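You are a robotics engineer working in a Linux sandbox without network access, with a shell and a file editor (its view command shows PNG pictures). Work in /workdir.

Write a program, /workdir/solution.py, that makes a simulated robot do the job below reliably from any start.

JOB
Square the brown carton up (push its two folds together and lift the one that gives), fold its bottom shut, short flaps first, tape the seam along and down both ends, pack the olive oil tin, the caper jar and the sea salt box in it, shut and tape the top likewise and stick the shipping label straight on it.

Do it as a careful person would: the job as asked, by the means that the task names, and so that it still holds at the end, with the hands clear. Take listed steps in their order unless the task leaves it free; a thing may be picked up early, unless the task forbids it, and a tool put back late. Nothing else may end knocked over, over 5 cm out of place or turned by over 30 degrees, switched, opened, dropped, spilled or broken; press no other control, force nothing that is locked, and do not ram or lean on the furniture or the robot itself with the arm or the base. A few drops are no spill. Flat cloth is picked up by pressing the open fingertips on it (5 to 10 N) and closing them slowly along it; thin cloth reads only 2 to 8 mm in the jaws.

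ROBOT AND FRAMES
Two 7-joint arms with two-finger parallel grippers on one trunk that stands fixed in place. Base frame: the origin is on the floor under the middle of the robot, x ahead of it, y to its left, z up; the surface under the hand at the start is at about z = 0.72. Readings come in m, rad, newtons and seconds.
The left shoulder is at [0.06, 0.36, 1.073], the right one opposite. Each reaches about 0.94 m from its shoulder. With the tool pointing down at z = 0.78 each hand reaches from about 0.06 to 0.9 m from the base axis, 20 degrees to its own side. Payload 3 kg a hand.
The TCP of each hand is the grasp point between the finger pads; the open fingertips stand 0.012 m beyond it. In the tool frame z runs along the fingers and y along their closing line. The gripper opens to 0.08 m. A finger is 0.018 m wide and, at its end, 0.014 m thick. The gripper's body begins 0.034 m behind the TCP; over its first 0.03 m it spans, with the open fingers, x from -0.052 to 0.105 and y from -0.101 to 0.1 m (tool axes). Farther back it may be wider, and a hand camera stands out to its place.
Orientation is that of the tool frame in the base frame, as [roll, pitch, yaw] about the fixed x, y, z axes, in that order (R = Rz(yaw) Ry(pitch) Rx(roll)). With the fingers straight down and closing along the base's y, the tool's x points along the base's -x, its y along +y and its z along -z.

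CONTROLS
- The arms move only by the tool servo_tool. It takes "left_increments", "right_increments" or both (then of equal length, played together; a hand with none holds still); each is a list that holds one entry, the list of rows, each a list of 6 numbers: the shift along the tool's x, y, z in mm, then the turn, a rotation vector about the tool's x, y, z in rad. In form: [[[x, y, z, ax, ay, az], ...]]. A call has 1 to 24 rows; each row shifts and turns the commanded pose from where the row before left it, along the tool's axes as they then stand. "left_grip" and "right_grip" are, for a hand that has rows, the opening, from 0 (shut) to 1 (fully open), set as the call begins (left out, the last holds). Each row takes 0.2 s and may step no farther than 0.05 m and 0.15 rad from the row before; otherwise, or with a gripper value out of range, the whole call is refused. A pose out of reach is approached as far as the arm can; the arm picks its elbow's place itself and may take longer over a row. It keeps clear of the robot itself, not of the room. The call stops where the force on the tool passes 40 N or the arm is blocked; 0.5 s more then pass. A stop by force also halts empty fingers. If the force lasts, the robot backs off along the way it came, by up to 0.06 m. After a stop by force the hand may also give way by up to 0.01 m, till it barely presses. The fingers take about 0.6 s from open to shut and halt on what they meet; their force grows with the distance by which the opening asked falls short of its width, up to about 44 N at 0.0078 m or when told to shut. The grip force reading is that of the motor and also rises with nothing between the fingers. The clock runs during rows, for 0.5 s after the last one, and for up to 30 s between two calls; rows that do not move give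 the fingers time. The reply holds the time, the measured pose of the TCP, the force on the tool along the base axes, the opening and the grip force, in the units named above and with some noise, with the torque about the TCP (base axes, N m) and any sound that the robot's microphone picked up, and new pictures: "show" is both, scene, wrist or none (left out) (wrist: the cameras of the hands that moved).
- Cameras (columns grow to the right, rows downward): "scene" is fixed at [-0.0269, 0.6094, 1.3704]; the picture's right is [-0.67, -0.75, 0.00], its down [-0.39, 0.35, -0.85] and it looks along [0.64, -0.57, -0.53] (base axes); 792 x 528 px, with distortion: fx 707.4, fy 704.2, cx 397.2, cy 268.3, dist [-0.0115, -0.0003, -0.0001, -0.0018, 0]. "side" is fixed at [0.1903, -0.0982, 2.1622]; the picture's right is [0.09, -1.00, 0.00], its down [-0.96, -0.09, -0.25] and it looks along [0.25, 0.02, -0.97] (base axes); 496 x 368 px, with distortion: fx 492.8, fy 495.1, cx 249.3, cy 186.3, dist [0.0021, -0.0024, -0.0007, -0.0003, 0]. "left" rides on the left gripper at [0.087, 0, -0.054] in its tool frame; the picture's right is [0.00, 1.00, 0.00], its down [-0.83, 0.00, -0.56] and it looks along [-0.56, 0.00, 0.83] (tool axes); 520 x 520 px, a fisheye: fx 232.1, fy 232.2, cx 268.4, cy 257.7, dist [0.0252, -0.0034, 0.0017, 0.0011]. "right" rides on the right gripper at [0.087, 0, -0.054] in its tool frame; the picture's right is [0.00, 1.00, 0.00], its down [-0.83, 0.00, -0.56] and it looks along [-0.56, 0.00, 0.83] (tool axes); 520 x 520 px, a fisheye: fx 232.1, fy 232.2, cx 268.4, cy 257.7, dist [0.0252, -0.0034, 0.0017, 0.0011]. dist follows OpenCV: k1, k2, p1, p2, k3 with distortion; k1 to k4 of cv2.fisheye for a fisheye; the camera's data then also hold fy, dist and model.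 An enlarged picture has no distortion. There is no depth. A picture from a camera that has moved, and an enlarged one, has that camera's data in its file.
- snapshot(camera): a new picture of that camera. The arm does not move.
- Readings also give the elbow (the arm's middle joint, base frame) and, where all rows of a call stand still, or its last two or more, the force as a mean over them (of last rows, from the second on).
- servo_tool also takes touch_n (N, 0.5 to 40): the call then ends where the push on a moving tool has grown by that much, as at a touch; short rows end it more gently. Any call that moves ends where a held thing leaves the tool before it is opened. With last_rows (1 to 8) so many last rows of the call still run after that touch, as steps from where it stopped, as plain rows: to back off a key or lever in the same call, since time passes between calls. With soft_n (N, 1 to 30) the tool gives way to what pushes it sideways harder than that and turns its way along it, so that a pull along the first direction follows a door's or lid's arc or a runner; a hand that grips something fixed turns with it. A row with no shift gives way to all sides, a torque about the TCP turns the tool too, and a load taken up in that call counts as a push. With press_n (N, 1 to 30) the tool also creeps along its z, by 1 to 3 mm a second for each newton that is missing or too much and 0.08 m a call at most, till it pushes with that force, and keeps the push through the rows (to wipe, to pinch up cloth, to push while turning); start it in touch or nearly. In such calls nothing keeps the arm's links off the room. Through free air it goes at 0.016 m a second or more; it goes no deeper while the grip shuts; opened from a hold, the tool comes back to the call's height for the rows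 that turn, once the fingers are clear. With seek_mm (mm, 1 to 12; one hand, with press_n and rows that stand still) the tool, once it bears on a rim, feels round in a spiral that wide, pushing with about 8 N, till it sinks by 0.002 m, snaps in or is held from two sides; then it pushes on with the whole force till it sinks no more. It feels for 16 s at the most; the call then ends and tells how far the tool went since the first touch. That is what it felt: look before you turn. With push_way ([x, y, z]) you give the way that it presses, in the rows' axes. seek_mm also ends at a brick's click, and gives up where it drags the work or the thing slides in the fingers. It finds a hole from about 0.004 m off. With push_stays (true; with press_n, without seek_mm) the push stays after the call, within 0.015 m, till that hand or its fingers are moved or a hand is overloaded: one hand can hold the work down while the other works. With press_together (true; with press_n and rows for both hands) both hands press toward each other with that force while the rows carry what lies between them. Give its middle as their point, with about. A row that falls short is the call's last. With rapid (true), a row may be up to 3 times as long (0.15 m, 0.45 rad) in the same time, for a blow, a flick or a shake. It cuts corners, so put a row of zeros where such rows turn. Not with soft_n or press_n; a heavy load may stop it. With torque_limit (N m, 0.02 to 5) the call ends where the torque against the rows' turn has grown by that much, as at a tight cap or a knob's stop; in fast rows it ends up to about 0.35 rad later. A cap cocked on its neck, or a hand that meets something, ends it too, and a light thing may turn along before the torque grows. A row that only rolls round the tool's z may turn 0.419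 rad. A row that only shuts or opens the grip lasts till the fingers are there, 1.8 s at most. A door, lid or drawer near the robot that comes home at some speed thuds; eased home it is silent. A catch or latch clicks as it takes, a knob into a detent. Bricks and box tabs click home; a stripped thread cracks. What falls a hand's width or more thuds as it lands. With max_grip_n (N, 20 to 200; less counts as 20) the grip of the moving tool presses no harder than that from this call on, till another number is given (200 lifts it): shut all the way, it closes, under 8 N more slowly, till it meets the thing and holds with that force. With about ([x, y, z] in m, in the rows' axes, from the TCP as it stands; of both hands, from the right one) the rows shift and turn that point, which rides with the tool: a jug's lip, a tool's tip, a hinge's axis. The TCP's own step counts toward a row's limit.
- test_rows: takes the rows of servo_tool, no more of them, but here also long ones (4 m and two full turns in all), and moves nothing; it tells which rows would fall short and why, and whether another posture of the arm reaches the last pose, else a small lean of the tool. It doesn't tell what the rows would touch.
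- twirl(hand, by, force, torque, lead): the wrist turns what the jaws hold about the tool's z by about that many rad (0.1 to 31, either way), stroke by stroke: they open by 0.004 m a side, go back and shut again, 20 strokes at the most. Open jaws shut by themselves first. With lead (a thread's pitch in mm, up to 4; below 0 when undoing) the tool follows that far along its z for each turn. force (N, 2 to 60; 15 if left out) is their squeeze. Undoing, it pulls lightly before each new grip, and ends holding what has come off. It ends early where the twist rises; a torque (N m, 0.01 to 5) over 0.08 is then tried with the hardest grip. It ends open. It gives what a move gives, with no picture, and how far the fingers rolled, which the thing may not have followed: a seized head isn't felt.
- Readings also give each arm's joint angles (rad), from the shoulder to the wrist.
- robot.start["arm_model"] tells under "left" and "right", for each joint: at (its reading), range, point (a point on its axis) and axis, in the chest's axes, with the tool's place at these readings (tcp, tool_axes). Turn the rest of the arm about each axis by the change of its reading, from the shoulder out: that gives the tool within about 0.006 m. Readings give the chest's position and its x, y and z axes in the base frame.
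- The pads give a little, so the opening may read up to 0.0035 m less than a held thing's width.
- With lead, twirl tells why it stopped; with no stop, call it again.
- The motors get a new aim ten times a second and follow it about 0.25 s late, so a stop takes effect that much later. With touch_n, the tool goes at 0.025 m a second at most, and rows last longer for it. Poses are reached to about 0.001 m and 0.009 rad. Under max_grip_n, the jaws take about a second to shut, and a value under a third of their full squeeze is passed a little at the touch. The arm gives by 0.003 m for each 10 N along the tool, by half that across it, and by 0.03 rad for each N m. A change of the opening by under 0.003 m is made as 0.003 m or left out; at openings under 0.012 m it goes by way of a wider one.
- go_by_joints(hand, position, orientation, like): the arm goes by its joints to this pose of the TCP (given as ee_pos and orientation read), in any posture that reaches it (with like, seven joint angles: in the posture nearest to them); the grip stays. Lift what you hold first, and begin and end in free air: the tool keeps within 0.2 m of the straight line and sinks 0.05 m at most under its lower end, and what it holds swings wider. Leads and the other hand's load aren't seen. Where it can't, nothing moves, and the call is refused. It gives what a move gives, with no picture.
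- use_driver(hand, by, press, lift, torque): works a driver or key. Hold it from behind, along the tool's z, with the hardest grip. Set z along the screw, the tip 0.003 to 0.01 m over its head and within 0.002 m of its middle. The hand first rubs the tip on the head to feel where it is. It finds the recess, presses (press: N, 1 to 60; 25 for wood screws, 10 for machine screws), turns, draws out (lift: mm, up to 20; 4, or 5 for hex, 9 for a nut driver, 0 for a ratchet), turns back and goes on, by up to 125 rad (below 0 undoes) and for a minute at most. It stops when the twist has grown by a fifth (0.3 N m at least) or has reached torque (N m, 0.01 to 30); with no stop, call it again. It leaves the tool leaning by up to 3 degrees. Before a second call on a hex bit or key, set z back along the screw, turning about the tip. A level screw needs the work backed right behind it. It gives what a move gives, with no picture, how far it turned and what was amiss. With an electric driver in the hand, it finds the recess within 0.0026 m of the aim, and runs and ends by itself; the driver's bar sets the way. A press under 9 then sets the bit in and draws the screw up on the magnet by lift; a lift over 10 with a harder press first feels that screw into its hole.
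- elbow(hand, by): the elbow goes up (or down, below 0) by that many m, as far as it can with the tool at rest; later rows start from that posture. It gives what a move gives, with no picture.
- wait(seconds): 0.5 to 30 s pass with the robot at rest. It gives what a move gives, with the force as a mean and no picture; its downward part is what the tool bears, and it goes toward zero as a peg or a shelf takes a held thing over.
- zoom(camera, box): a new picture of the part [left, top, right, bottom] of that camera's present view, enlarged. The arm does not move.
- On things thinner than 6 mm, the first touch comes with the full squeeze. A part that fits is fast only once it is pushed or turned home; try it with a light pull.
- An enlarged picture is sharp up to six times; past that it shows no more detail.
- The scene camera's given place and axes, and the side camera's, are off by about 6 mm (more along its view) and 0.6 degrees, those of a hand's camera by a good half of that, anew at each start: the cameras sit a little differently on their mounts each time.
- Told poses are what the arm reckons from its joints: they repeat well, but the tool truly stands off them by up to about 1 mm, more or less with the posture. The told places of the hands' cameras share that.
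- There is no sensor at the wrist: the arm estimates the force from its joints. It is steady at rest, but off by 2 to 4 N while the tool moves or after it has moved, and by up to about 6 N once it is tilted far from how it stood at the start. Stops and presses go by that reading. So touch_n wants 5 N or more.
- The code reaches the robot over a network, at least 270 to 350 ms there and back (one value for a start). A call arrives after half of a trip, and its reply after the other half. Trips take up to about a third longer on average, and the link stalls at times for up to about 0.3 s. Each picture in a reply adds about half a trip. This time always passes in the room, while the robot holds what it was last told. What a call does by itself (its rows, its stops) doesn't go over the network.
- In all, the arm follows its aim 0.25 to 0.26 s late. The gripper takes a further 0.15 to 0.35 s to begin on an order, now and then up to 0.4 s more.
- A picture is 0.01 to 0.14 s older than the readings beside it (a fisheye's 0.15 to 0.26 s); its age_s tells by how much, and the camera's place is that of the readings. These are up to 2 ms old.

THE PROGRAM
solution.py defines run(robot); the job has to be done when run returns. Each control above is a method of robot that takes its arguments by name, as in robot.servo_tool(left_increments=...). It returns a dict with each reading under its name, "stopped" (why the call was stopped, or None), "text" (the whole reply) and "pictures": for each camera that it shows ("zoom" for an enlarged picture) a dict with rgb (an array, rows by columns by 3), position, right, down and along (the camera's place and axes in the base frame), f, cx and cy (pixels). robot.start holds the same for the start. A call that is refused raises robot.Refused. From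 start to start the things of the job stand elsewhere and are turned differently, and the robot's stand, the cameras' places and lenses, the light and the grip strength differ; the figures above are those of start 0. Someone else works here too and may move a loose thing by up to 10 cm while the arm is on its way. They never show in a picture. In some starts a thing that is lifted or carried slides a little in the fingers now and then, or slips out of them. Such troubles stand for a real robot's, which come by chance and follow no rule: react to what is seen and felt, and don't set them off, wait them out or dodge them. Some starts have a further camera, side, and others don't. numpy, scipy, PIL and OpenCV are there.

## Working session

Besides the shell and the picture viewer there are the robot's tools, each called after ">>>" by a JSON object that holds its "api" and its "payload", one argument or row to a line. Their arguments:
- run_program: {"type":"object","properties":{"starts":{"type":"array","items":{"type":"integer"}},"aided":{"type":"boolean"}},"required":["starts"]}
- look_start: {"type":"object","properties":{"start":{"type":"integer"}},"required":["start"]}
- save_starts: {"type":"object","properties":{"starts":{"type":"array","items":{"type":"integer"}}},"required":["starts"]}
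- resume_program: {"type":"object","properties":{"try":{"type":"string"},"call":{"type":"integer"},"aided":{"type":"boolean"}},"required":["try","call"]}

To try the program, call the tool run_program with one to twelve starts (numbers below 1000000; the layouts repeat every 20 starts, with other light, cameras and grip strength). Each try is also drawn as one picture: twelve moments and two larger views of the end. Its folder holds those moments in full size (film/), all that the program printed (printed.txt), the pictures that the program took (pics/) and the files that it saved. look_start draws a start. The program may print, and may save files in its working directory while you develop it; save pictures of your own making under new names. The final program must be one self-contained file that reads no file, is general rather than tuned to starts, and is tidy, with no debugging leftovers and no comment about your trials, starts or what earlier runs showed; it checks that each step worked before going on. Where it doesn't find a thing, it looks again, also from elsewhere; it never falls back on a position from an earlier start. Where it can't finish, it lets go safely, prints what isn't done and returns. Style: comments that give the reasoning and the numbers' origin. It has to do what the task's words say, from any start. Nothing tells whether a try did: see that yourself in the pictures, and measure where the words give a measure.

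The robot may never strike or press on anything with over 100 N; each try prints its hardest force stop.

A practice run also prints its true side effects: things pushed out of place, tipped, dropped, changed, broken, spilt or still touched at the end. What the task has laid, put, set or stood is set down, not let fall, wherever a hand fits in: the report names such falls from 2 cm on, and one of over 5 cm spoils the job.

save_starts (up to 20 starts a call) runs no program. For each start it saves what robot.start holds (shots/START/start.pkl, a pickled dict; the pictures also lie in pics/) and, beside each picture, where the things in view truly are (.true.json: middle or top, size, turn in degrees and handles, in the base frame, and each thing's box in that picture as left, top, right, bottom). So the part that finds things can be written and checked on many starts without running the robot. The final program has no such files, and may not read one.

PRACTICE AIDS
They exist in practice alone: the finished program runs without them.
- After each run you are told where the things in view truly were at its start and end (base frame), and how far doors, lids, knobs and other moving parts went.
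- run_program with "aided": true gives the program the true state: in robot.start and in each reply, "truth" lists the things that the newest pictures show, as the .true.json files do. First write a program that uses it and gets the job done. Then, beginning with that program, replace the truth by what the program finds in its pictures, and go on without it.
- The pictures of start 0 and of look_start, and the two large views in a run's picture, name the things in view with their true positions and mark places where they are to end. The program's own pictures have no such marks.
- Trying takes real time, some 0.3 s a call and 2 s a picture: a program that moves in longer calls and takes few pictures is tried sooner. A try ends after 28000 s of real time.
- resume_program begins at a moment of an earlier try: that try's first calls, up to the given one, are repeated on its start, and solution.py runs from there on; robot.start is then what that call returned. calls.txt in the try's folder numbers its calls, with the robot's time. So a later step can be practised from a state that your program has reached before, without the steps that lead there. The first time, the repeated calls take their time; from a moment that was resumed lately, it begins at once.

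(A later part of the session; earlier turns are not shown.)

```bash
cd /workdir; cat dev/src/b_arms.py; cat dev/src/a_base.py
```

```text
# ---------------------------------------------------------------- the arms

EASY_YAW = {LEFT: -80, RIGHT: 60}           # the middle of each wrist's range over the table
CLEAR = 1.1                                 # a TCP this high clears everything on the table
FAST, SLOW, CREEP = 0.045, 0.014, 0.004     # m a row; a hard thing met at SLOW takes some 60 N


def lean_of(turn):
    """The shortest turn that takes fingers pointing down to where these point."""
    axis = np.cross(-Z, turn[:, 2])
    sine = np.linalg.norm(axis)
    return axis * (math.atan2(sine, -turn[2, 2]) / sine if sine > 1e-9 else 0)


def yaw_of(hand, turn):
    level = Rotation.from_rotvec(-lean_of(turn)).as_matrix() @ turn @ down(0).T
    return wrap(math.degrees(math.atan2(level[1, 0], level[0, 0])), EASY_YAW[hand])


def route(hand, start, end):
    """Poses from start to end that turn the wrist the way round that its joint allows."""
    yaws, leans = [yaw_of(hand, pose[1]) for pose in (start, end)], [lean_of(pose[1]) for pose in (start, end)]
    count = int((abs(yaws[1] - yaws[0]) + math.degrees(np.linalg.norm(leans[1] - leans[0]))) / 7.5) + 1
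    return [(start[0] + (end[0] - start[0]) * k,
             Rotation.from_rotvec(leans[0] + (leans[1] - leans[0]) * k).as_matrix()
             @ down(yaws[0] + (yaws[1] - yaws[0]) * k)) for k in np.linspace(0, 1, count + 1)[1:]]


def easy_posture(hand, pose):
    """About the joint angles that reach the pose with the elbow up.

    The arms pick their own postures and drift toward their limits, so they return to this between steps.
    """
    x, y, _ = pose[0] - pose[1][:, 2] * 0.207 - SHOULDER[hand]
    bearing = math.atan2(y, x)
    return [-SIDE[hand] * bearing, 0, 0, 2, 0, 1.1, SIDE[hand] * (math.radians(yaw_of(hand, pose[1])) - bearing)]


def stretch(hand, pose):
    """From the shoulder to the wrist, which lies 0.207 m behind the TCP and 0.088 m to the side; 0.719 m at most."""
    flange = pose[0] - pose[1][:, 2] * 0.207 - SHOULDER[hand]
    along = flange @ pose[1][:, 2]
    return math.hypot(along, math.sqrt(max(flange @ flange - along ** 2, 0)) - 0.088)


def within_reach(hand, pose):
    """The last joint turns 164 degrees either way from a hand yawed by 45 degrees."""
    x, y, _ = pose[0] - pose[1][:, 2] * 0.207 - SHOULDER[hand]
    return stretch(hand, pose) < 0.7 and abs(yaw_of(hand, pose[1]) - math.degrees(math.atan2(y, x)) + 45 * SIDE[hand]) < 155


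def elbow_room(hand, point):
    """How much nearer to the shoulder an upright hand could be and still rise: the elbow folds no more at 0.3 m."""
    return float(np.linalg.norm((point - SHOULDER[hand])[:2])) - 0.3


def way_up(hand, pose):
    """Straight up to the clear height, but in or out where the arm's reach ends."""
    limit, way = max(stretch(hand, pose), 0.7), []
    inward = unit((SHOULDER[hand] - pose[0]) * (1, 1, 0)) * 0.003
    for z in np.linspace(pose[0][2], CLEAR, int((CLEAR - pose[0][2]) / FAST) + 2)[1:]:
        pose = raised(pose, z - pose[0][2])
        while stretch(hand, pose) > limit:
            pose = moved(pose, inward)
        while stretch(hand, pose) < 0.225:
            pose = moved(pose, -inward)
        way.append(pose)
    return way


class Arms:
    """Moves the hands through poses of the base frame and keeps the last readings."""

    def __init__(self, robot):
        self.robot, self.reading, self.heard = robot, {}, ''
        self.call('wait', seconds=0.5)
        self.aim = {hand: self.pose(hand) for hand in HANDS}

    def call(self, control, **arguments):
        try:
            reply = getattr(self.robot, control)(**arguments)
        except self.robot.Refused as refusal:
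            raise Trouble(f'{control} was refused: {refusal}') from None
        self.reading.update(reply)
        self.heard += ''.join(line for line in reply['text'].splitlines() if line.startswith('heard'))
        return reply

    def pose(self, hand):
        return (np.array(self.reading[hand + '_ee_pos']),
                Rotation.from_euler('xyz', self.reading[hand + '_orientation']).as_matrix())

    def opening(self, hand):
        return self.reading[hand + '_opening']

    def force(self, hand):
        return np.array(self.reading[hand + '_contact_force'])

    def rows(self, hand, poses):
        return [[[*map(float, a[1].T @ (b[0] - a[0]) * 1000), *map(float, Rotation.from_matrix(a[1].T @ b[1]).as_rotvec())]
                 for a, b in zip([self.aim[hand], *poses], poses)]]

    def can(self, hand, poses):
        """Whether the arm would get through these poses, 24 at most."""
        return 'fall short' not in self.call('test_rows', **{hand + '_increments': self.rows(hand, poses)})['text']

    def move(self, step=FAST, turn=0.14, grip=None, rest=0, **options):
        """Take left and/or right through a pose or a list of poses, in straight lines and in step.

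        step and turn limit a row, grip is the opening of the moving hands and rest adds still rows.
        """
        ways = {hand: options.pop(hand) for hand in HANDS if hand in options}
        ways = {hand: [self.aim[hand], *(way if isinstance(way, list) else [way])] for hand, way in ways.items()}
        legs = max(len(way) for way in ways.values())
        paths = {hand: [] for hand in ways}
        for leg in range(1, legs):
            spans = {}
            for hand, way in ways.items():
                start, end = way[min(leg - 1, len(way) - 1)], way[min(leg, len(way) - 1)]
                spans[hand] = start, end[0] - start[0], Rotation.from_matrix(start[1].T @ end[1]).as_rotvec()
            count = max(1, *(math.ceil(max(np.linalg.norm(shift) / step, np.linalg.norm(twist) / turn) - 1e-6)
                             for _, shift, twist in spans.values()))
            for hand, (start, shift, twist) in spans.items():
                paths[hand] += [(start[0] + shift * k, start[1] @ Rotation.from_rotvec(twist * k).as_matrix())
                                for k in np.arange(1, count + 1) / count]
        paths = {hand: path + path[-1:] * rest for hand, path in paths.items()}
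        total = max(len(path) for path in paths.values())
        for first in range(0, total, 24):
            arguments = dict(options)
            for hand, path in paths.items():
                arguments[hand + '_increments'] = self.rows(hand, path[first:first + 24])
                if grip is not None:
                    arguments[hand + '_grip'] = min(1.0, grip / OPEN)
            reply = self.call('servo_tool', **arguments)
            short = 'out of reach' in reply['text']
            for hand, path in paths.items():
                # After a stop or a row that fell short the robot goes on from where it is.
                self.aim[hand] = self.pose(hand) if reply['stopped'] or short else path[first:first + 24][-1]
            if short or (reply['stopped'] and 'touch_n' not in options):
                raise Trouble(reply['stopped'] or 'a pose was out of reach')
            if reply['stopped']:
                break
        return reply

    def go(self, **options):
        """Like move, for long ways through free air."""
        for hand in HANDS:
            if hand in options:
                poses = options[hand] if isinstance(options[hand], list) else [options[hand]]
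                options[hand] = [p for a, b in zip([self.aim[hand], *poses], poses) for p in route(hand, a, b)]
        return self.move(**options)

    def both(self, poses, values, **options):
        """Move the left hand through poses(1, value) and the right through poses(-1, value)."""
        return self.move(**{hand: [poses(SIDE[hand], value) for value in values] for hand in HANDS}, **options)

    def grip(self, hand, opening, **options):
        """Four still rows cover the fingers' delay and their travel."""
        self.move(grip=opening, rest=3, **{hand: self.aim[hand]}, **options)
        return self.opening(hand)

    def rise(self, *hands):
        low = {hand: way_up(hand, self.aim[hand]) for hand in hands if self.aim[hand][0][2] < CLEAR - 0.02}
        if low:
            self.move(**low)

    def ease(self, hand, pose):
        """Go to a high pose in an easy posture."""
        self.rise(hand)
        try:
            self.call('go_by_joints', hand=hand, position=[*map(float, pose[0])], like=easy_posture(hand, pose),
                      orientation=[*map(float, Rotation.from_matrix(pose[1]).as_euler('xyz'))])
            self.aim[hand] = self.pose(hand)
        except Trouble:
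            self.go(**{hand: pose})

    def park(self, hand):
        """Out of the other arm's way."""
        self.ease(hand, (vec(0.45, 0.25, CLEAR), down(-60)) if hand == LEFT else (vec(0.45, -0.65, CLEAR), down(20)))

"""Square a flat carton, tape its bottom, pack it, tape its top and label it.

Everything is found with the two hand cameras, by fitting models made of blocks
to the edges in their pictures. Lengths are in m and angles in degrees. A pose
is a pair (position of the TCP, rotation matrix of the tool) in the base frame.
"""
import collections
import contextlib
import itertools
import math

import cv2
import numpy as np
from scipy.spatial.transform import Rotation

LEFT, RIGHT = 'left', 'right'
HANDS = (LEFT, RIGHT)
SIDE = {LEFT: 1, RIGHT: -1}
X, Y, Z = np.eye(3)

# From the robot's description.
TABLE = 0.72
SHOULDER = {hand: np.array([0.06, 0.36 * SIDE[hand], 1.073]) for hand in HANDS}
TIP = 0.012                                 # fingertips beyond the TCP
OPEN = 0.08
LENS = np.array([0.087, 0.0, -0.054])       # hand camera, in tool axes
GAZE = np.array([-0.562, 0.0, 0.827])

# The carton, measured in rectified pictures: half its inside length and width,
# the height between the hinges of the long flaps, and the board.
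HALF_L, HALF_W, HEIGHT = 0.105, 0.07, 0.101
FLAP, BOARD = 0.0705, 0.0037
SHORT_DROP = 0.004                          # the short flaps hinge that much lower
FLAP_INSET = 0.003                          # a flap is narrower than its wall by this a side
END = HALF_L + BOARD                        # outside of an end wall
RIM_UPRIGHT = TABLE + BOARD / 2 + HEIGHT    # upper hinges when it stands on its shut bottom
RIM_UPENDED = TABLE + FLAP + HEIGHT         # and when it stands on its open flaps

# The goods: length, width and height as they lie, and their colour's name.
TIN, JAR, SALT = 'olive oil tin', 'caper jar', 'sea salt box'
GOODS = {TIN: (0.122, 0.054, 0.04), JAR: (0.052, 0.052, 0.065), SALT: (0.08, 0.054, 0.04)}
LABEL_L, LABEL_W, LABEL_Z = 0.114, 0.076, TABLE + 0.075


class Trouble(Exception):
    """A step did not work out; the message says what was seen or felt."""


# ---------------------------------------------------------------- geometry

def vec(*values):
    return np.array(values, float)


def unit(v):
    v = np.asarray(v, float)
    return v / np.linalg.norm(v, axis=-1, keepdims=True)


def rot(axis, degrees):
    return Rotation.from_rotvec(unit(axis) * math.radians(degrees)).as_matrix()


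def frame(z, x):
    """The rotation with this z axis whose x axis lies nearest to x."""
    z = unit(z)
    x = unit(np.asarray(x, float) - z * np.dot(x, z))
    return np.column_stack([x, np.cross(z, x), z])


def down(yaw):
    """Fingers straight down; at yaw 0 the camera is on the robot's side."""
    return rot(Z, yaw) @ frame(-Z, -X)


def moved(pose, by):
    return pose[0] + by, pose[1]


def raised(pose, by):
    return moved(pose, Z * by)


def backed(pose, by):
    """The pose drawn back along the fingers."""
    return moved(pose, -pose[1][:, 2] * by)


def wrap(angle, middle=0.0, period=360.0):
    return (angle - middle + period / 2) % period - period / 2 + middle


class Place:
    """A level frame: an origin and a turn about the vertical."""

    def __init__(self, x, y, yaw, z=TABLE):
        self.origin, self.yaw, self.axes = vec(x, y, z), float(yaw), rot(Z, yaw)
        self.x, self.y = self.axes[:, 0], self.axes[:, 1]

    def at(self, x, y, z=0.0):
        return self.origin + self.axes @ vec(x, y, z)

    def local(self, points):
        return (np.asarray(points) - self.origin) @ self.axes

    def spread(self, points):
        return self.origin + np.asarray(points) @ self.axes.T

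    def level(self, z):
        return Place(*self.origin[:2], self.yaw, z)

    def shifted(self, x, y, turn=0.0):
        return Place(*self.at(x, y)[:2], self.yaw + turn, self.origin[2])

    @property
    def numbers(self):
        return vec(*self.origin[:2], self.yaw)

    def apart(self, other):
        return float(np.linalg.norm((self.origin - other.origin)[:2]))


# ---------------------------------------------------------------- models
# A model is an array of blocks; a block is a corner and its three edges.

def cuboid(middle, size, axes=np.eye(3)):
    edges = (axes * size).T
    return np.array([[np.asarray(middle) - edges.sum(0) / 2, *edges]])


def disc(middle, radius, thickness, axes=np.eye(3)):
    """Eight bars across one another make a sixteen-sided disc."""
    size = (2 * radius * 0.994, 2 * radius * math.tan(math.pi / 16), thickness)
    return np.vstack([cuboid(middle, size, axes @ rot(Z, 22.5 * k)) for k in range(8)])


def placed(blocks, axes, origin):
    blocks = blocks @ axes.T
    blocks[:, 0] += origin
    return blocks


def carton_blocks(skew, upper, lower):
    """The carton about its middle, x along its length and z along its walls.

    skew shears the +y wall toward +x. upper and lower hold the inward bends of
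    the flaps on the walls at +x, +y, -x and -y.
    """
    shear = vec(math.sin(math.radians(skew)), math.cos(math.radians(skew)), 0) * HALF_W
    corners = [X * HALF_L - shear, X * HALF_L + shear, -X * HALF_L + shear, -X * HALF_L - shear]
    blocks = []
    for k, corner in enumerate(corners):
        span = corners[(k + 1) % 4] - corner
        along = unit(span)
        out = vec(along[1], -along[0], 0)
        half = HEIGHT / 2 - (0 if k % 2 else SHORT_DROP)
        blocks.append([corner - Z * half, span, out * BOARD, Z * 2 * half])
        for up, bend in ((Z, math.radians(upper[k])), (-Z, math.radians(lower[k]))):
            face = out * math.cos(bend) + up * math.sin(bend)
            reach = up * math.cos(bend) - out * math.sin(bend)
            hinge = corner + along * FLAP_INSET + up * half + (out - face) * BOARD / 2
            blocks.append([hinge, span - along * 2 * FLAP_INSET, face * BOARD, reach * FLAP])
    return np.array(blocks)


def lying_carton(p):
    """p: x, y, yaw and the rise of the short walls (2 degrees when flat).

    x, y is the middle of the long wall that lies on the table; yaw points along
    the walls, from the bottom flaps to the top flaps. The fold that gives is on
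    the right.
    """
    rise = math.radians(p[3])
    axes = np.column_stack([-Y, Z, -X])
    middle = vec(0, -HALF_W * math.cos(rise), BOARD + HALF_W * math.sin(rise))
    blocks = placed(carton_blocks(90 - p[3], (0,) * 4, (0,) * 4), axes, middle)
    return placed(blocks, rot(Z, p[2]), vec(p[0], p[1], TABLE))


def standing_carton(rim, lower):
    """The model for p: x, y, yaw, skew and the four upper flaps' bends."""
    def model(p):
        return placed(carton_blocks(p[3], p[4:8], (lower,) * 4), rot(Z, p[2]), vec(p[0], p[1], rim - HEIGHT / 2))
    return model


def carton_on_end(p):
    """p: x, y, yaw of the carton that lies on an end wall, open toward -x, and its flaps' bends."""
    return placed(carton_blocks(0, p[3:7], (90,) * 4), rot(Z, p[2]) @ rot(Y, -90), vec(p[0], p[1], TABLE + END))


# The gun in its own frame: origin in the middle of the handle, x toward the
# nose, z up as it lies on the table. Measured in rectified pictures.
GUN_Z = TABLE + 0.029
GUN_ROLL = vec(0.1215, 0.0255, 0)
GUN_ROLLER, ROLLER_R = vec(0.225, -0.032, 0), 0.012
GUN_RED = np.vstack([cuboid((0, 0, 0), (0.127, 0.02, 0.028)), disc(GUN_ROLL + Z * 0.024, 0.0375, 0.004)])


def gun_model(p):
    return placed(GUN_RED, rot(Z, p[2]), vec(p[0], p[1], GUN_Z))


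def label_model(z):
    """The model for p: x, y and the yaw of the label's length."""
    return lambda p: cuboid((p[0], p[1], z), (LABEL_L, LABEL_W, 0.0004), rot(Z, p[2]))


def good_model(name, size, floor=TABLE):
    """The model for p: x, y, yaw. Of the jar only the lid has a colour of its own."""
    if name == JAR:
        return lambda p: disc((p[0], p[1], floor + size[2] - 0.006), 0.025, 0.012)
    return lambda p: cuboid((p[0], p[1], floor + size[2] / 2), size, rot(Z, p[2]))
```

```bash
cd /workdir; dev/G 74 2 4 7 8 9 10 11 12 14 15 | cut -c1-220
```

```text
== 074_start2
[1] #8
  #44 FORCE left (-1,27,7)
[5] #98
  gun lifted handle (-14.1,-0.2,0.5) centre (86.4,17.2,0.6) ff38 o22.0
  #131 servo right hand out of reach, approached as far as the arm can: row 6 (row 6: the arm is stretched; short by 0.009 m and 0.017 rad)
  gun after handle (-13.7,-0.6,1.2) centre (87.1,17.3,1.6) ff38 o22.0
shutting and taping the bottom: a pose was out of reach
  TROUBLE1 #132 shut_and_tape:2038 roll_tape:2246 roll_tape:1995 go:365 move:354
  tape (1.000,0.066,0.068) v211l
[7] #236
  #252 servo stopped in row 13 (left hand): the force on the tool changed by as much as was asked; the commanded pose now lies on the row's line, as far along as the tool got
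  #260 moved sea salt box (831,198,740)->(793,245,740) yaw-114.0 tilt0
[9] #286
  #307 moved olive oil tin (485,247,740)->(521,-140,747) yaw34.0 tilt3
[10] #308
  #319 servo stopped in row 3 (left hand): the held thing left the tool; the commanded pose is now the measured one
packing the caper jar: stopped in row 3 (left hand): the held thing left the tool; the commanded pose is now the measured one
  TROUBLE2 #319 <lambda>:2116 pack:1659 take:1610 move:354
  #354 moved caper jar (586,157,753)->(440,-209,760) yaw-68.0 tilt0
[11] #355
  #376 moved sea salt box (793,245,740)->(507,-169,786) yaw-147.0 tilt3
[13] #390
  REFUSED go_by_joints was refused: it found no way there; nothing moved
[14] #410
  #432 moved olive oil tin (521,-140,747)->(520,-153,747) yaw32.0 tilt3
  #432 moved caper jar (440,-208,760)->(441,-224,760) yaw-70.0 tilt0
  #432 moved sea salt box (507,-169,786)->(505,-181,786) yaw-149.0 tilt3
  tape (1.000,0.072,0.072) v477l
[15] #478
  find_label bel None
  label None true (346.7,95.2,-27.8) -29 tilt 0
  label ('(1.5,35.9)', 0.3) true (1.7,32.3,2.1) 0 tilt 0
DONE t1218
== 074_start4
[5] #98
  gun lifted handle (-15.0,0.3,-1.1) centre (85.3,17.6,-2.0) ff21 o22.0
  gun after handle (-14.1,0.6,-0.3) centre (87.0,17.6,-0.3) ff21 o22.0
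  tape (1.000,0.066,0.066) v159l
[9] #215
  #231 servo stopped in row 3 (left hand): the force on the tool changed by as much as was asked; the commanded pose now lies on the row's line, as far along as the tool got
  #237 moved olive oil tin (421,143,740)->(406,-179,747) yaw46.0 tilt0
[10] #238
  #246 moved caper jar (358,236,753)->(379,187,753) yaw140.0 tilt0
  refit v246l None  a0.00 d0.5
packing the caper jar: the caper jar has been moved
  TROUBLE1 #246 <lambda>:2116 pack:1659 take:1604
  #280 moved caper jar (379,187,753)->(390,-196,800) yaw109.0 tilt0
[11] #281
  #303 moved caper jar (390,-196,800)->(396,-191,801) yaw109.0 tilt4
  #303 moved sea salt box (583,157,740)->(443,-147,784) yaw-136.0 tilt4
[13] #317
  #323 servo stops so far: 1, the hardest at 44 N | stopped in row 14 (left hand): the force on the tool passed its limit at 44 N (the readings are from after the stop); the commanded pose is now the 
folding the short top flaps: stopped in row 14 (left hand): the force on the tool passed its limit at 44 N (the readings are from after the stop); the commanded pose is now the measured one
  TROUBLE2 #323 fold_top_short:1891 move:354
  #327 servo stops so far: 1, the hardest at 44 N
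  #329 go_by stops so far: 1, the hardest at 44 N
  #331 moved caper jar (396,-191,801)->(406,-180,800) yaw108.0 tilt4
  #331 moved sea salt box (444,-147,784)->(454,-136,784) yaw-136.0 tilt4
  #350 moved sea salt box (454,-136,784)->(486,-105,767) yaw-135.0 tilt90
FAILED #385 Trouble('folding the short top flaps failed 4 times')
run:2266 do:1417
== 074_start7
[1] #8
  #30 moved caper jar (593,-19,753)->(540,111,753) yaw-163.0 tilt0
  #50 FORCE left (4,25,6)
  #50 FORCE right (-8,-23,9)
[5] #104
  gun lifted handle (-12.8,-0.1,-0.9) centre (88.1,17.1,-0.7) ff30 o21.9
  gun after handle (-13.3,-0.2,-1.2) centre (87.8,16.4,-0.6) ff31 o21.9
  tape (1.000,0.068,0.068) v166l
[9] #222
  #243 moved olive oil tin (400,52,740)->(506,-270,747) yaw-148.0 tilt3
[10] #244
  #252 moved caper jar (540,111,753)->(483,93,753) yaw-146.0 tilt0
  refit v252l None  a0.09 d0.7
packing the caper jar: the caper jar has been moved
  TROUBLE1 #252 <lambda>:2116 pack:1659 take:1604
  #286 moved caper jar (483,93,753)->(426,-321,760) yaw173.0 tilt0
[11] #287
  #310 moved sea salt box (637,78,740)->(495,-274,786) yaw33.0 tilt3
[13] #324
  REFUSED go_by_joints was refused: it found no way there; nothing moved
  #341 servo left hand out of reach, approached as far as the arm can: row 12 (row 12: the arm would meet the other arm; short by 0.036 m and 0.035 rad)
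folding the short top flaps: a pose was out of reach
  TROUBLE2 #341 fold_top_short:1894 see_carton:1496 views_round:1458 ease:389 go:365 move:354
  REFUSED go_by_joints was refused: it found no way there; nothing moved
  TROUBLE3 #345 find_carton:1507 views_round:1458 ease:389 go:365 move:354
  REFUSED go_by_joints was refused: it found no way there; nothing moved
  REFUSED go_by_joints was refused: it found no way there; nothing moved
FAILED #356 Trouble('folding the short top flaps failed 4 times')
run:2266 do:1417
== 074_start8
[1] #8
  #30 moved caper jar (472,142,753)->(724,137,753) yaw-36.0 tilt0
[5] #118
  gun lifted handle (-16.8,0.0,-0.3) centre (83.5,17.6,-0.1) ff30 o22.0
  #152 servo the right upper arm leant on something, up to 21 N
  gun after handle (-15.7,1.2,-1.4) centre (84.4,17.2,0.5) ff30 o22.0
  tape (1.000,0.068,0.066) v180l
[9] #236
  refit v244l None  a0.30 d1.2
packing the olive oil tin: the olive oil tin has been moved
  TROUBLE1 #244 <lambda>:2116 pack:1659 take:1604
  #280 moved olive oil tin (334,145,740)->(427,-73,747) yaw50.0 tilt0
[10] #281
  #290 servo stopped in row 7 (left hand): the force on the tool changed by as much as was asked; the commanded pose now lies on the row's line, as far along as the tool got
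packing the caper jar: a finger met something at the caper jar
  #324 moved caper jar (724,137,753)->(366,-144,788) yaw-58.0 tilt33
[11] #325
  #346 moved sea salt box (615,115,740)->(415,-84,787) yaw51.0 tilt0
[13] #360
  #366 servo stops so far: 1, the hardest at 45 N | stopped in row 19 (left hand): the force on the tool passed its limit at 45 N (the readings are from after the stop); the commanded pose is now the 
folding the short top flaps: stopped in row 19 (left hand): the force on the tool passed its limit at 45 N (the readings are from after the stop); the commanded pose is now the measured one
  TROUBLE3 #366 fold_top_short:1891 move:354
  #370 servo stops so far: 1, the hardest at 45 N
  #372 go_by stops so far: 1, the hardest at 45 N
  REFUSED go_by_joints was refused: it found no way there; nothing moved
  #396 servo left hand out of reach, approached as far as the arm can: row 6 (row 6: the arm would meet the other arm; short by 0.034 m and 0.035 rad) | stops so far: 1, the hardest at 45 N
folding the short top flaps: a pose was out of reach
  TROUBLE4 #396 fold_top_short:1894 see_carton:1496 views_round:1458 ease:389 go:365 move:354
  REFUSED go_by_joints was refused: it found no way there; nothing moved
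  TROUBLE5 #400 find_carton:1507 views_round:1458 ease:389 go:365 move:354
  REFUSED go_by_joints was refused: it found no way there; nothing moved
FAILED #407 Trouble('folding the short top flaps failed 4 times')
run:2266 do:1417
== 074_start9
[1] #8
  #30 moved caper jar (403,-58,753)->(375,-34,753) yaw127.0 tilt0
[5] #118
  gun lifted handle (-15.4,0.3,-1.1) centre (85.3,17.6,-0.5) ff30 o21.9
  gun after handle (-15.4,0.5,-2.3) centre (85.7,16.6,-0.8) ff30 o22.2
  tape (1.000,0.066,0.066) v180l
[7] #205
  #228 moved caper jar (375,-34,753)->(360,-5,753) yaw131.0 tilt0
[9] #254
  #276 moved olive oil tin (466,73,740)->(468,-182,747) yaw-137.0 tilt3
[10] #277
  #298 moved caper jar (360,-5,753)->(396,-248,760) yaw70.0 tilt0
[11] #299
  #320 moved sea salt box (663,35,740)->(453,-194,786) yaw43.0 tilt3
[13] #334
  REFUSED go_by_joints was refused: it found no way there; nothing moved
  #351 servo left hand out of reach, approached as far as the arm can: row 10 (row 10: the arm would meet the other arm; short by 0.024 m and 0.017 rad)
folding the short top flaps: a pose was out of reach
  TROUBLE1 #351 fold_top_short:1894 see_carton:1496 views_round:1458 ease:389 go:365 move:354
  REFUSED go_by_joints was refused: it found no way there; nothing moved
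  TROUBLE2 #355 find_carton:1507 views_round:1458 ease:389 go:365 move:354
  REFUSED go_by_joints was refused: it found no way there; nothing moved
  REFUSED go_by_joints was refused: it found no way there; nothing moved
FAILED #366 Trouble('folding the short top flaps failed 4 times')
run:2266 do:1417
== 074_start10
[1] #8
  refit v016l None  a0.29 d2.2
squaring the carton: the olive oil tin has been moved
  TROUBLE1 #16 square:1696 slide_flat:1675 cleared:1580 <genexpr>:1580 set_aside:1641 take:1604
  #45 servo left hand out of reach, approached as far as the arm can: row 1 (row 1: joint 2, 4 at its end (1 is at the shoulder); short by 0.008 m and 0.0 rad)
squaring the carton: a pose was out of reach
  TROUBLE2 #45 square:1696 slide_flat:1675 cleared:1580 <genexpr>:1580 set_aside:1642 put:1627 move:354
FAILED #123 Trouble('squaring the carton failed 4 times')
run:2266 do:1417
== 074_start11
[1] #8
  #44 FORCE left (2,26,6)
[5] #99
  gun lifted handle (-18.0,-0.1,-1.3) centre (82.6,17.6,-1.5) ff33 o21.8
  gun after handle (-16.9,0.4,-1.4) centre (84.3,17.4,-0.8) ff33 o21.8
  tape (1.000,0.068,0.066) v161l
[7] #186
  hover v191l (2.2,3.2) 1.3 a0.31 b0.11
standing it on its bottom: the carton seems to have been moved
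  TROUBLE1 #191 stand_up:1813 tip_over:1745 hover:1533 check_carton:2230 check_carton:1529
[9] #235
  #256 moved olive oil tin (415,56,740)->(515,-268,747) yaw31.0 tilt0
[10] #257
  #272 servo stopped in row 9 (left hand): the force on the tool changed by as much as was asked; the commanded pose now lies on the row's line, as far along as the tool got
  #278 moved olive oil tin (515,-268,747)->(522,-264,747) yaw30.0 tilt3
  #278 moved caper jar (682,94,753)->(430,-317,753) yaw-61.0 tilt90
packing the caper jar: the caper jar is not in the carton
  TROUBLE2 #279 <lambda>:2116 pack:1667
  find_good jar None
packing the caper jar: the caper jar is nowhere to be seen
  TROUBLE3 #301 <lambda>:2116 pack:1649 see_good:1588 seek:1475
FAILED #348 Trouble('packing the caper jar failed 4 times')
run:2266 do:1417
== 074_start12
[1] #8
  #31 moved olive oil tin (447,99,740)->(296,178,740) yaw-100.0 tilt0
  #65 FORCE left (2,32,4)
  #65 FORCE right (-3,-27,3)
[5] #120
  gun lifted handle (-15.3,0.2,-0.8) centre (85.5,17.7,-0.7) ff40 o22.0
  gun after handle (-15.2,0.3,-0.2) centre (84.9,16.9,-0.6) ff40 o22.1
  tape (1.000,0.068,0.066) v182l
[9] #238
  #261 moved olive oil tin (296,178,740)->(404,-47,747) yaw54.0 tilt0
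[10] #262
  #277 servo stopped in row 8 (left hand): the force on the tool changed by as much as was asked; the commanded pose now lies on the row's line, as far along as the tool got
  #283 moved caper jar (635,132,753)->(341,-122,753) yaw142.0 tilt90
packing the caper jar: the caper jar is not in the carton
  TROUBLE1 #284 <lambda>:2116 pack:1667
  find_good jar None
packing the caper jar: the caper jar is nowhere to be seen
  TROUBLE2 #306 <lambda>:2116 pack:1649 see_good:1588 seek:1475
FAILED #354 Trouble('packing the caper jar failed 4 times')
run:2266 do:1417
== 074_start14
[5] #98
  gun lifted handle (-13.5,-1.0,0.6) centre (86.9,17.3,1.0) ff42 o22.0
  gun after handle (-13.9,0.5,0.3) centre (86.2,16.9,-0.1) ff42 o22.1
  tape (1.000,0.066,0.064) v160l
[9] #216
  #241 moved caper jar (311,-1,753)->(296,-30,753) yaw151.0 tilt0
  #260 moved olive oil tin (385,138,740)->(517,-205,747) yaw-146.0 tilt3
[10] #261
  #269 moved caper jar (296,-30,753)->(311,-128,753) yaw156.0 tilt0
  refit v269l None  a0.00 d0.0
packing the caper jar: the caper jar has been moved
  TROUBLE1 #269 <lambda>:2116 pack:1659 take:1604
  plan_pick None  0.0s
  #307 moved caper jar (311,-128,753)->(297,-59,753) yaw111.0 tilt0
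  #319 servo stopped in row 13 (left hand): the force on the tool changed by as much as was asked; the commanded pose now lies on the row's line, as far along as the tool got
  #325 moved caper jar (297,-59,753)->(438,-259,776) yaw73.0 tilt25
[11] #326
  #349 moved sea salt box (618,133,740)->(503,-214,786) yaw-145.0 tilt3
[13] #363
  REFUSED go_by_joints was refused: it found no way there; nothing moved
  #380 servo left hand out of reach, approached as far as the arm can: row 12 (row 12: the arm would meet the other arm; short by 0.016 m and 0.017 rad)
folding the short top flaps: a pose was out of reach
  TROUBLE2 #380 fold_top_short:1894 see_carton:1496 views_round:1458 ease:389 go:365 move:354
  REFUSED go_by_joints was refused: it found no way there; nothing moved
  TROUBLE3 #384 find_carton:1507 views_round:1458 ease:389 go:365 move:354
  REFUSED go_by_joints was refused: it found no way there; nothing moved
  REFUSED go_by_joints was refused: it found no way there; nothing moved
FAILED #395 Trouble('folding the short top flaps failed 4 times')
run:2266 do:1417
== 074_start15
[5] #84
  gun lifted handle (-15.9,0.4,0.5) centre (84.1,17.7,0.5) ff45 o22.0
  #117 servo right hand out of reach, approached as far as the arm can: row 5 (row 5: the arm is stretched; short by 0.007 m and 0.017 rad)
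  gun after handle (-16.0,-0.6,0.9) centre (84.1,16.8,0.5) ff45 o22.0
shutting and taping the bottom: a pose was out of reach
  TROUBLE1 #118 shut_and_tape:2038 roll_tape:2246 roll_tape:1995 go:365 move:354
  tape (1.000,0.066,0.066) v197l
[7] #222
  #245 moved sea salt box (836,61,740)->(794,145,740) yaw-130.0 tilt0
[9] #271
  #292 moved olive oil tin (543,179,740)->(525,-175,747) yaw-146.0 tilt3
[10] #293
  #308 servo stopped in row 12 (left hand): the force on the tool changed by as much as was asked; the commanded pose now lies on the row's line, as far along as the tool got
  #314 moved caper jar (679,97,753)->(424,-201,753) yaw66.0 tilt90
packing the caper jar: the caper jar is not in the carton
  TROUBLE2 #315 <lambda>:2116 pack:1667
  find_good jar None
packing the caper jar: the caper jar is nowhere to be seen
  TROUBLE3 #337 <lambda>:2116 pack:1649 see_good:1588 seek:1475
FAILED #387 Trouble('packing the caper jar failed 4 times')
run:2266 do:1417
```

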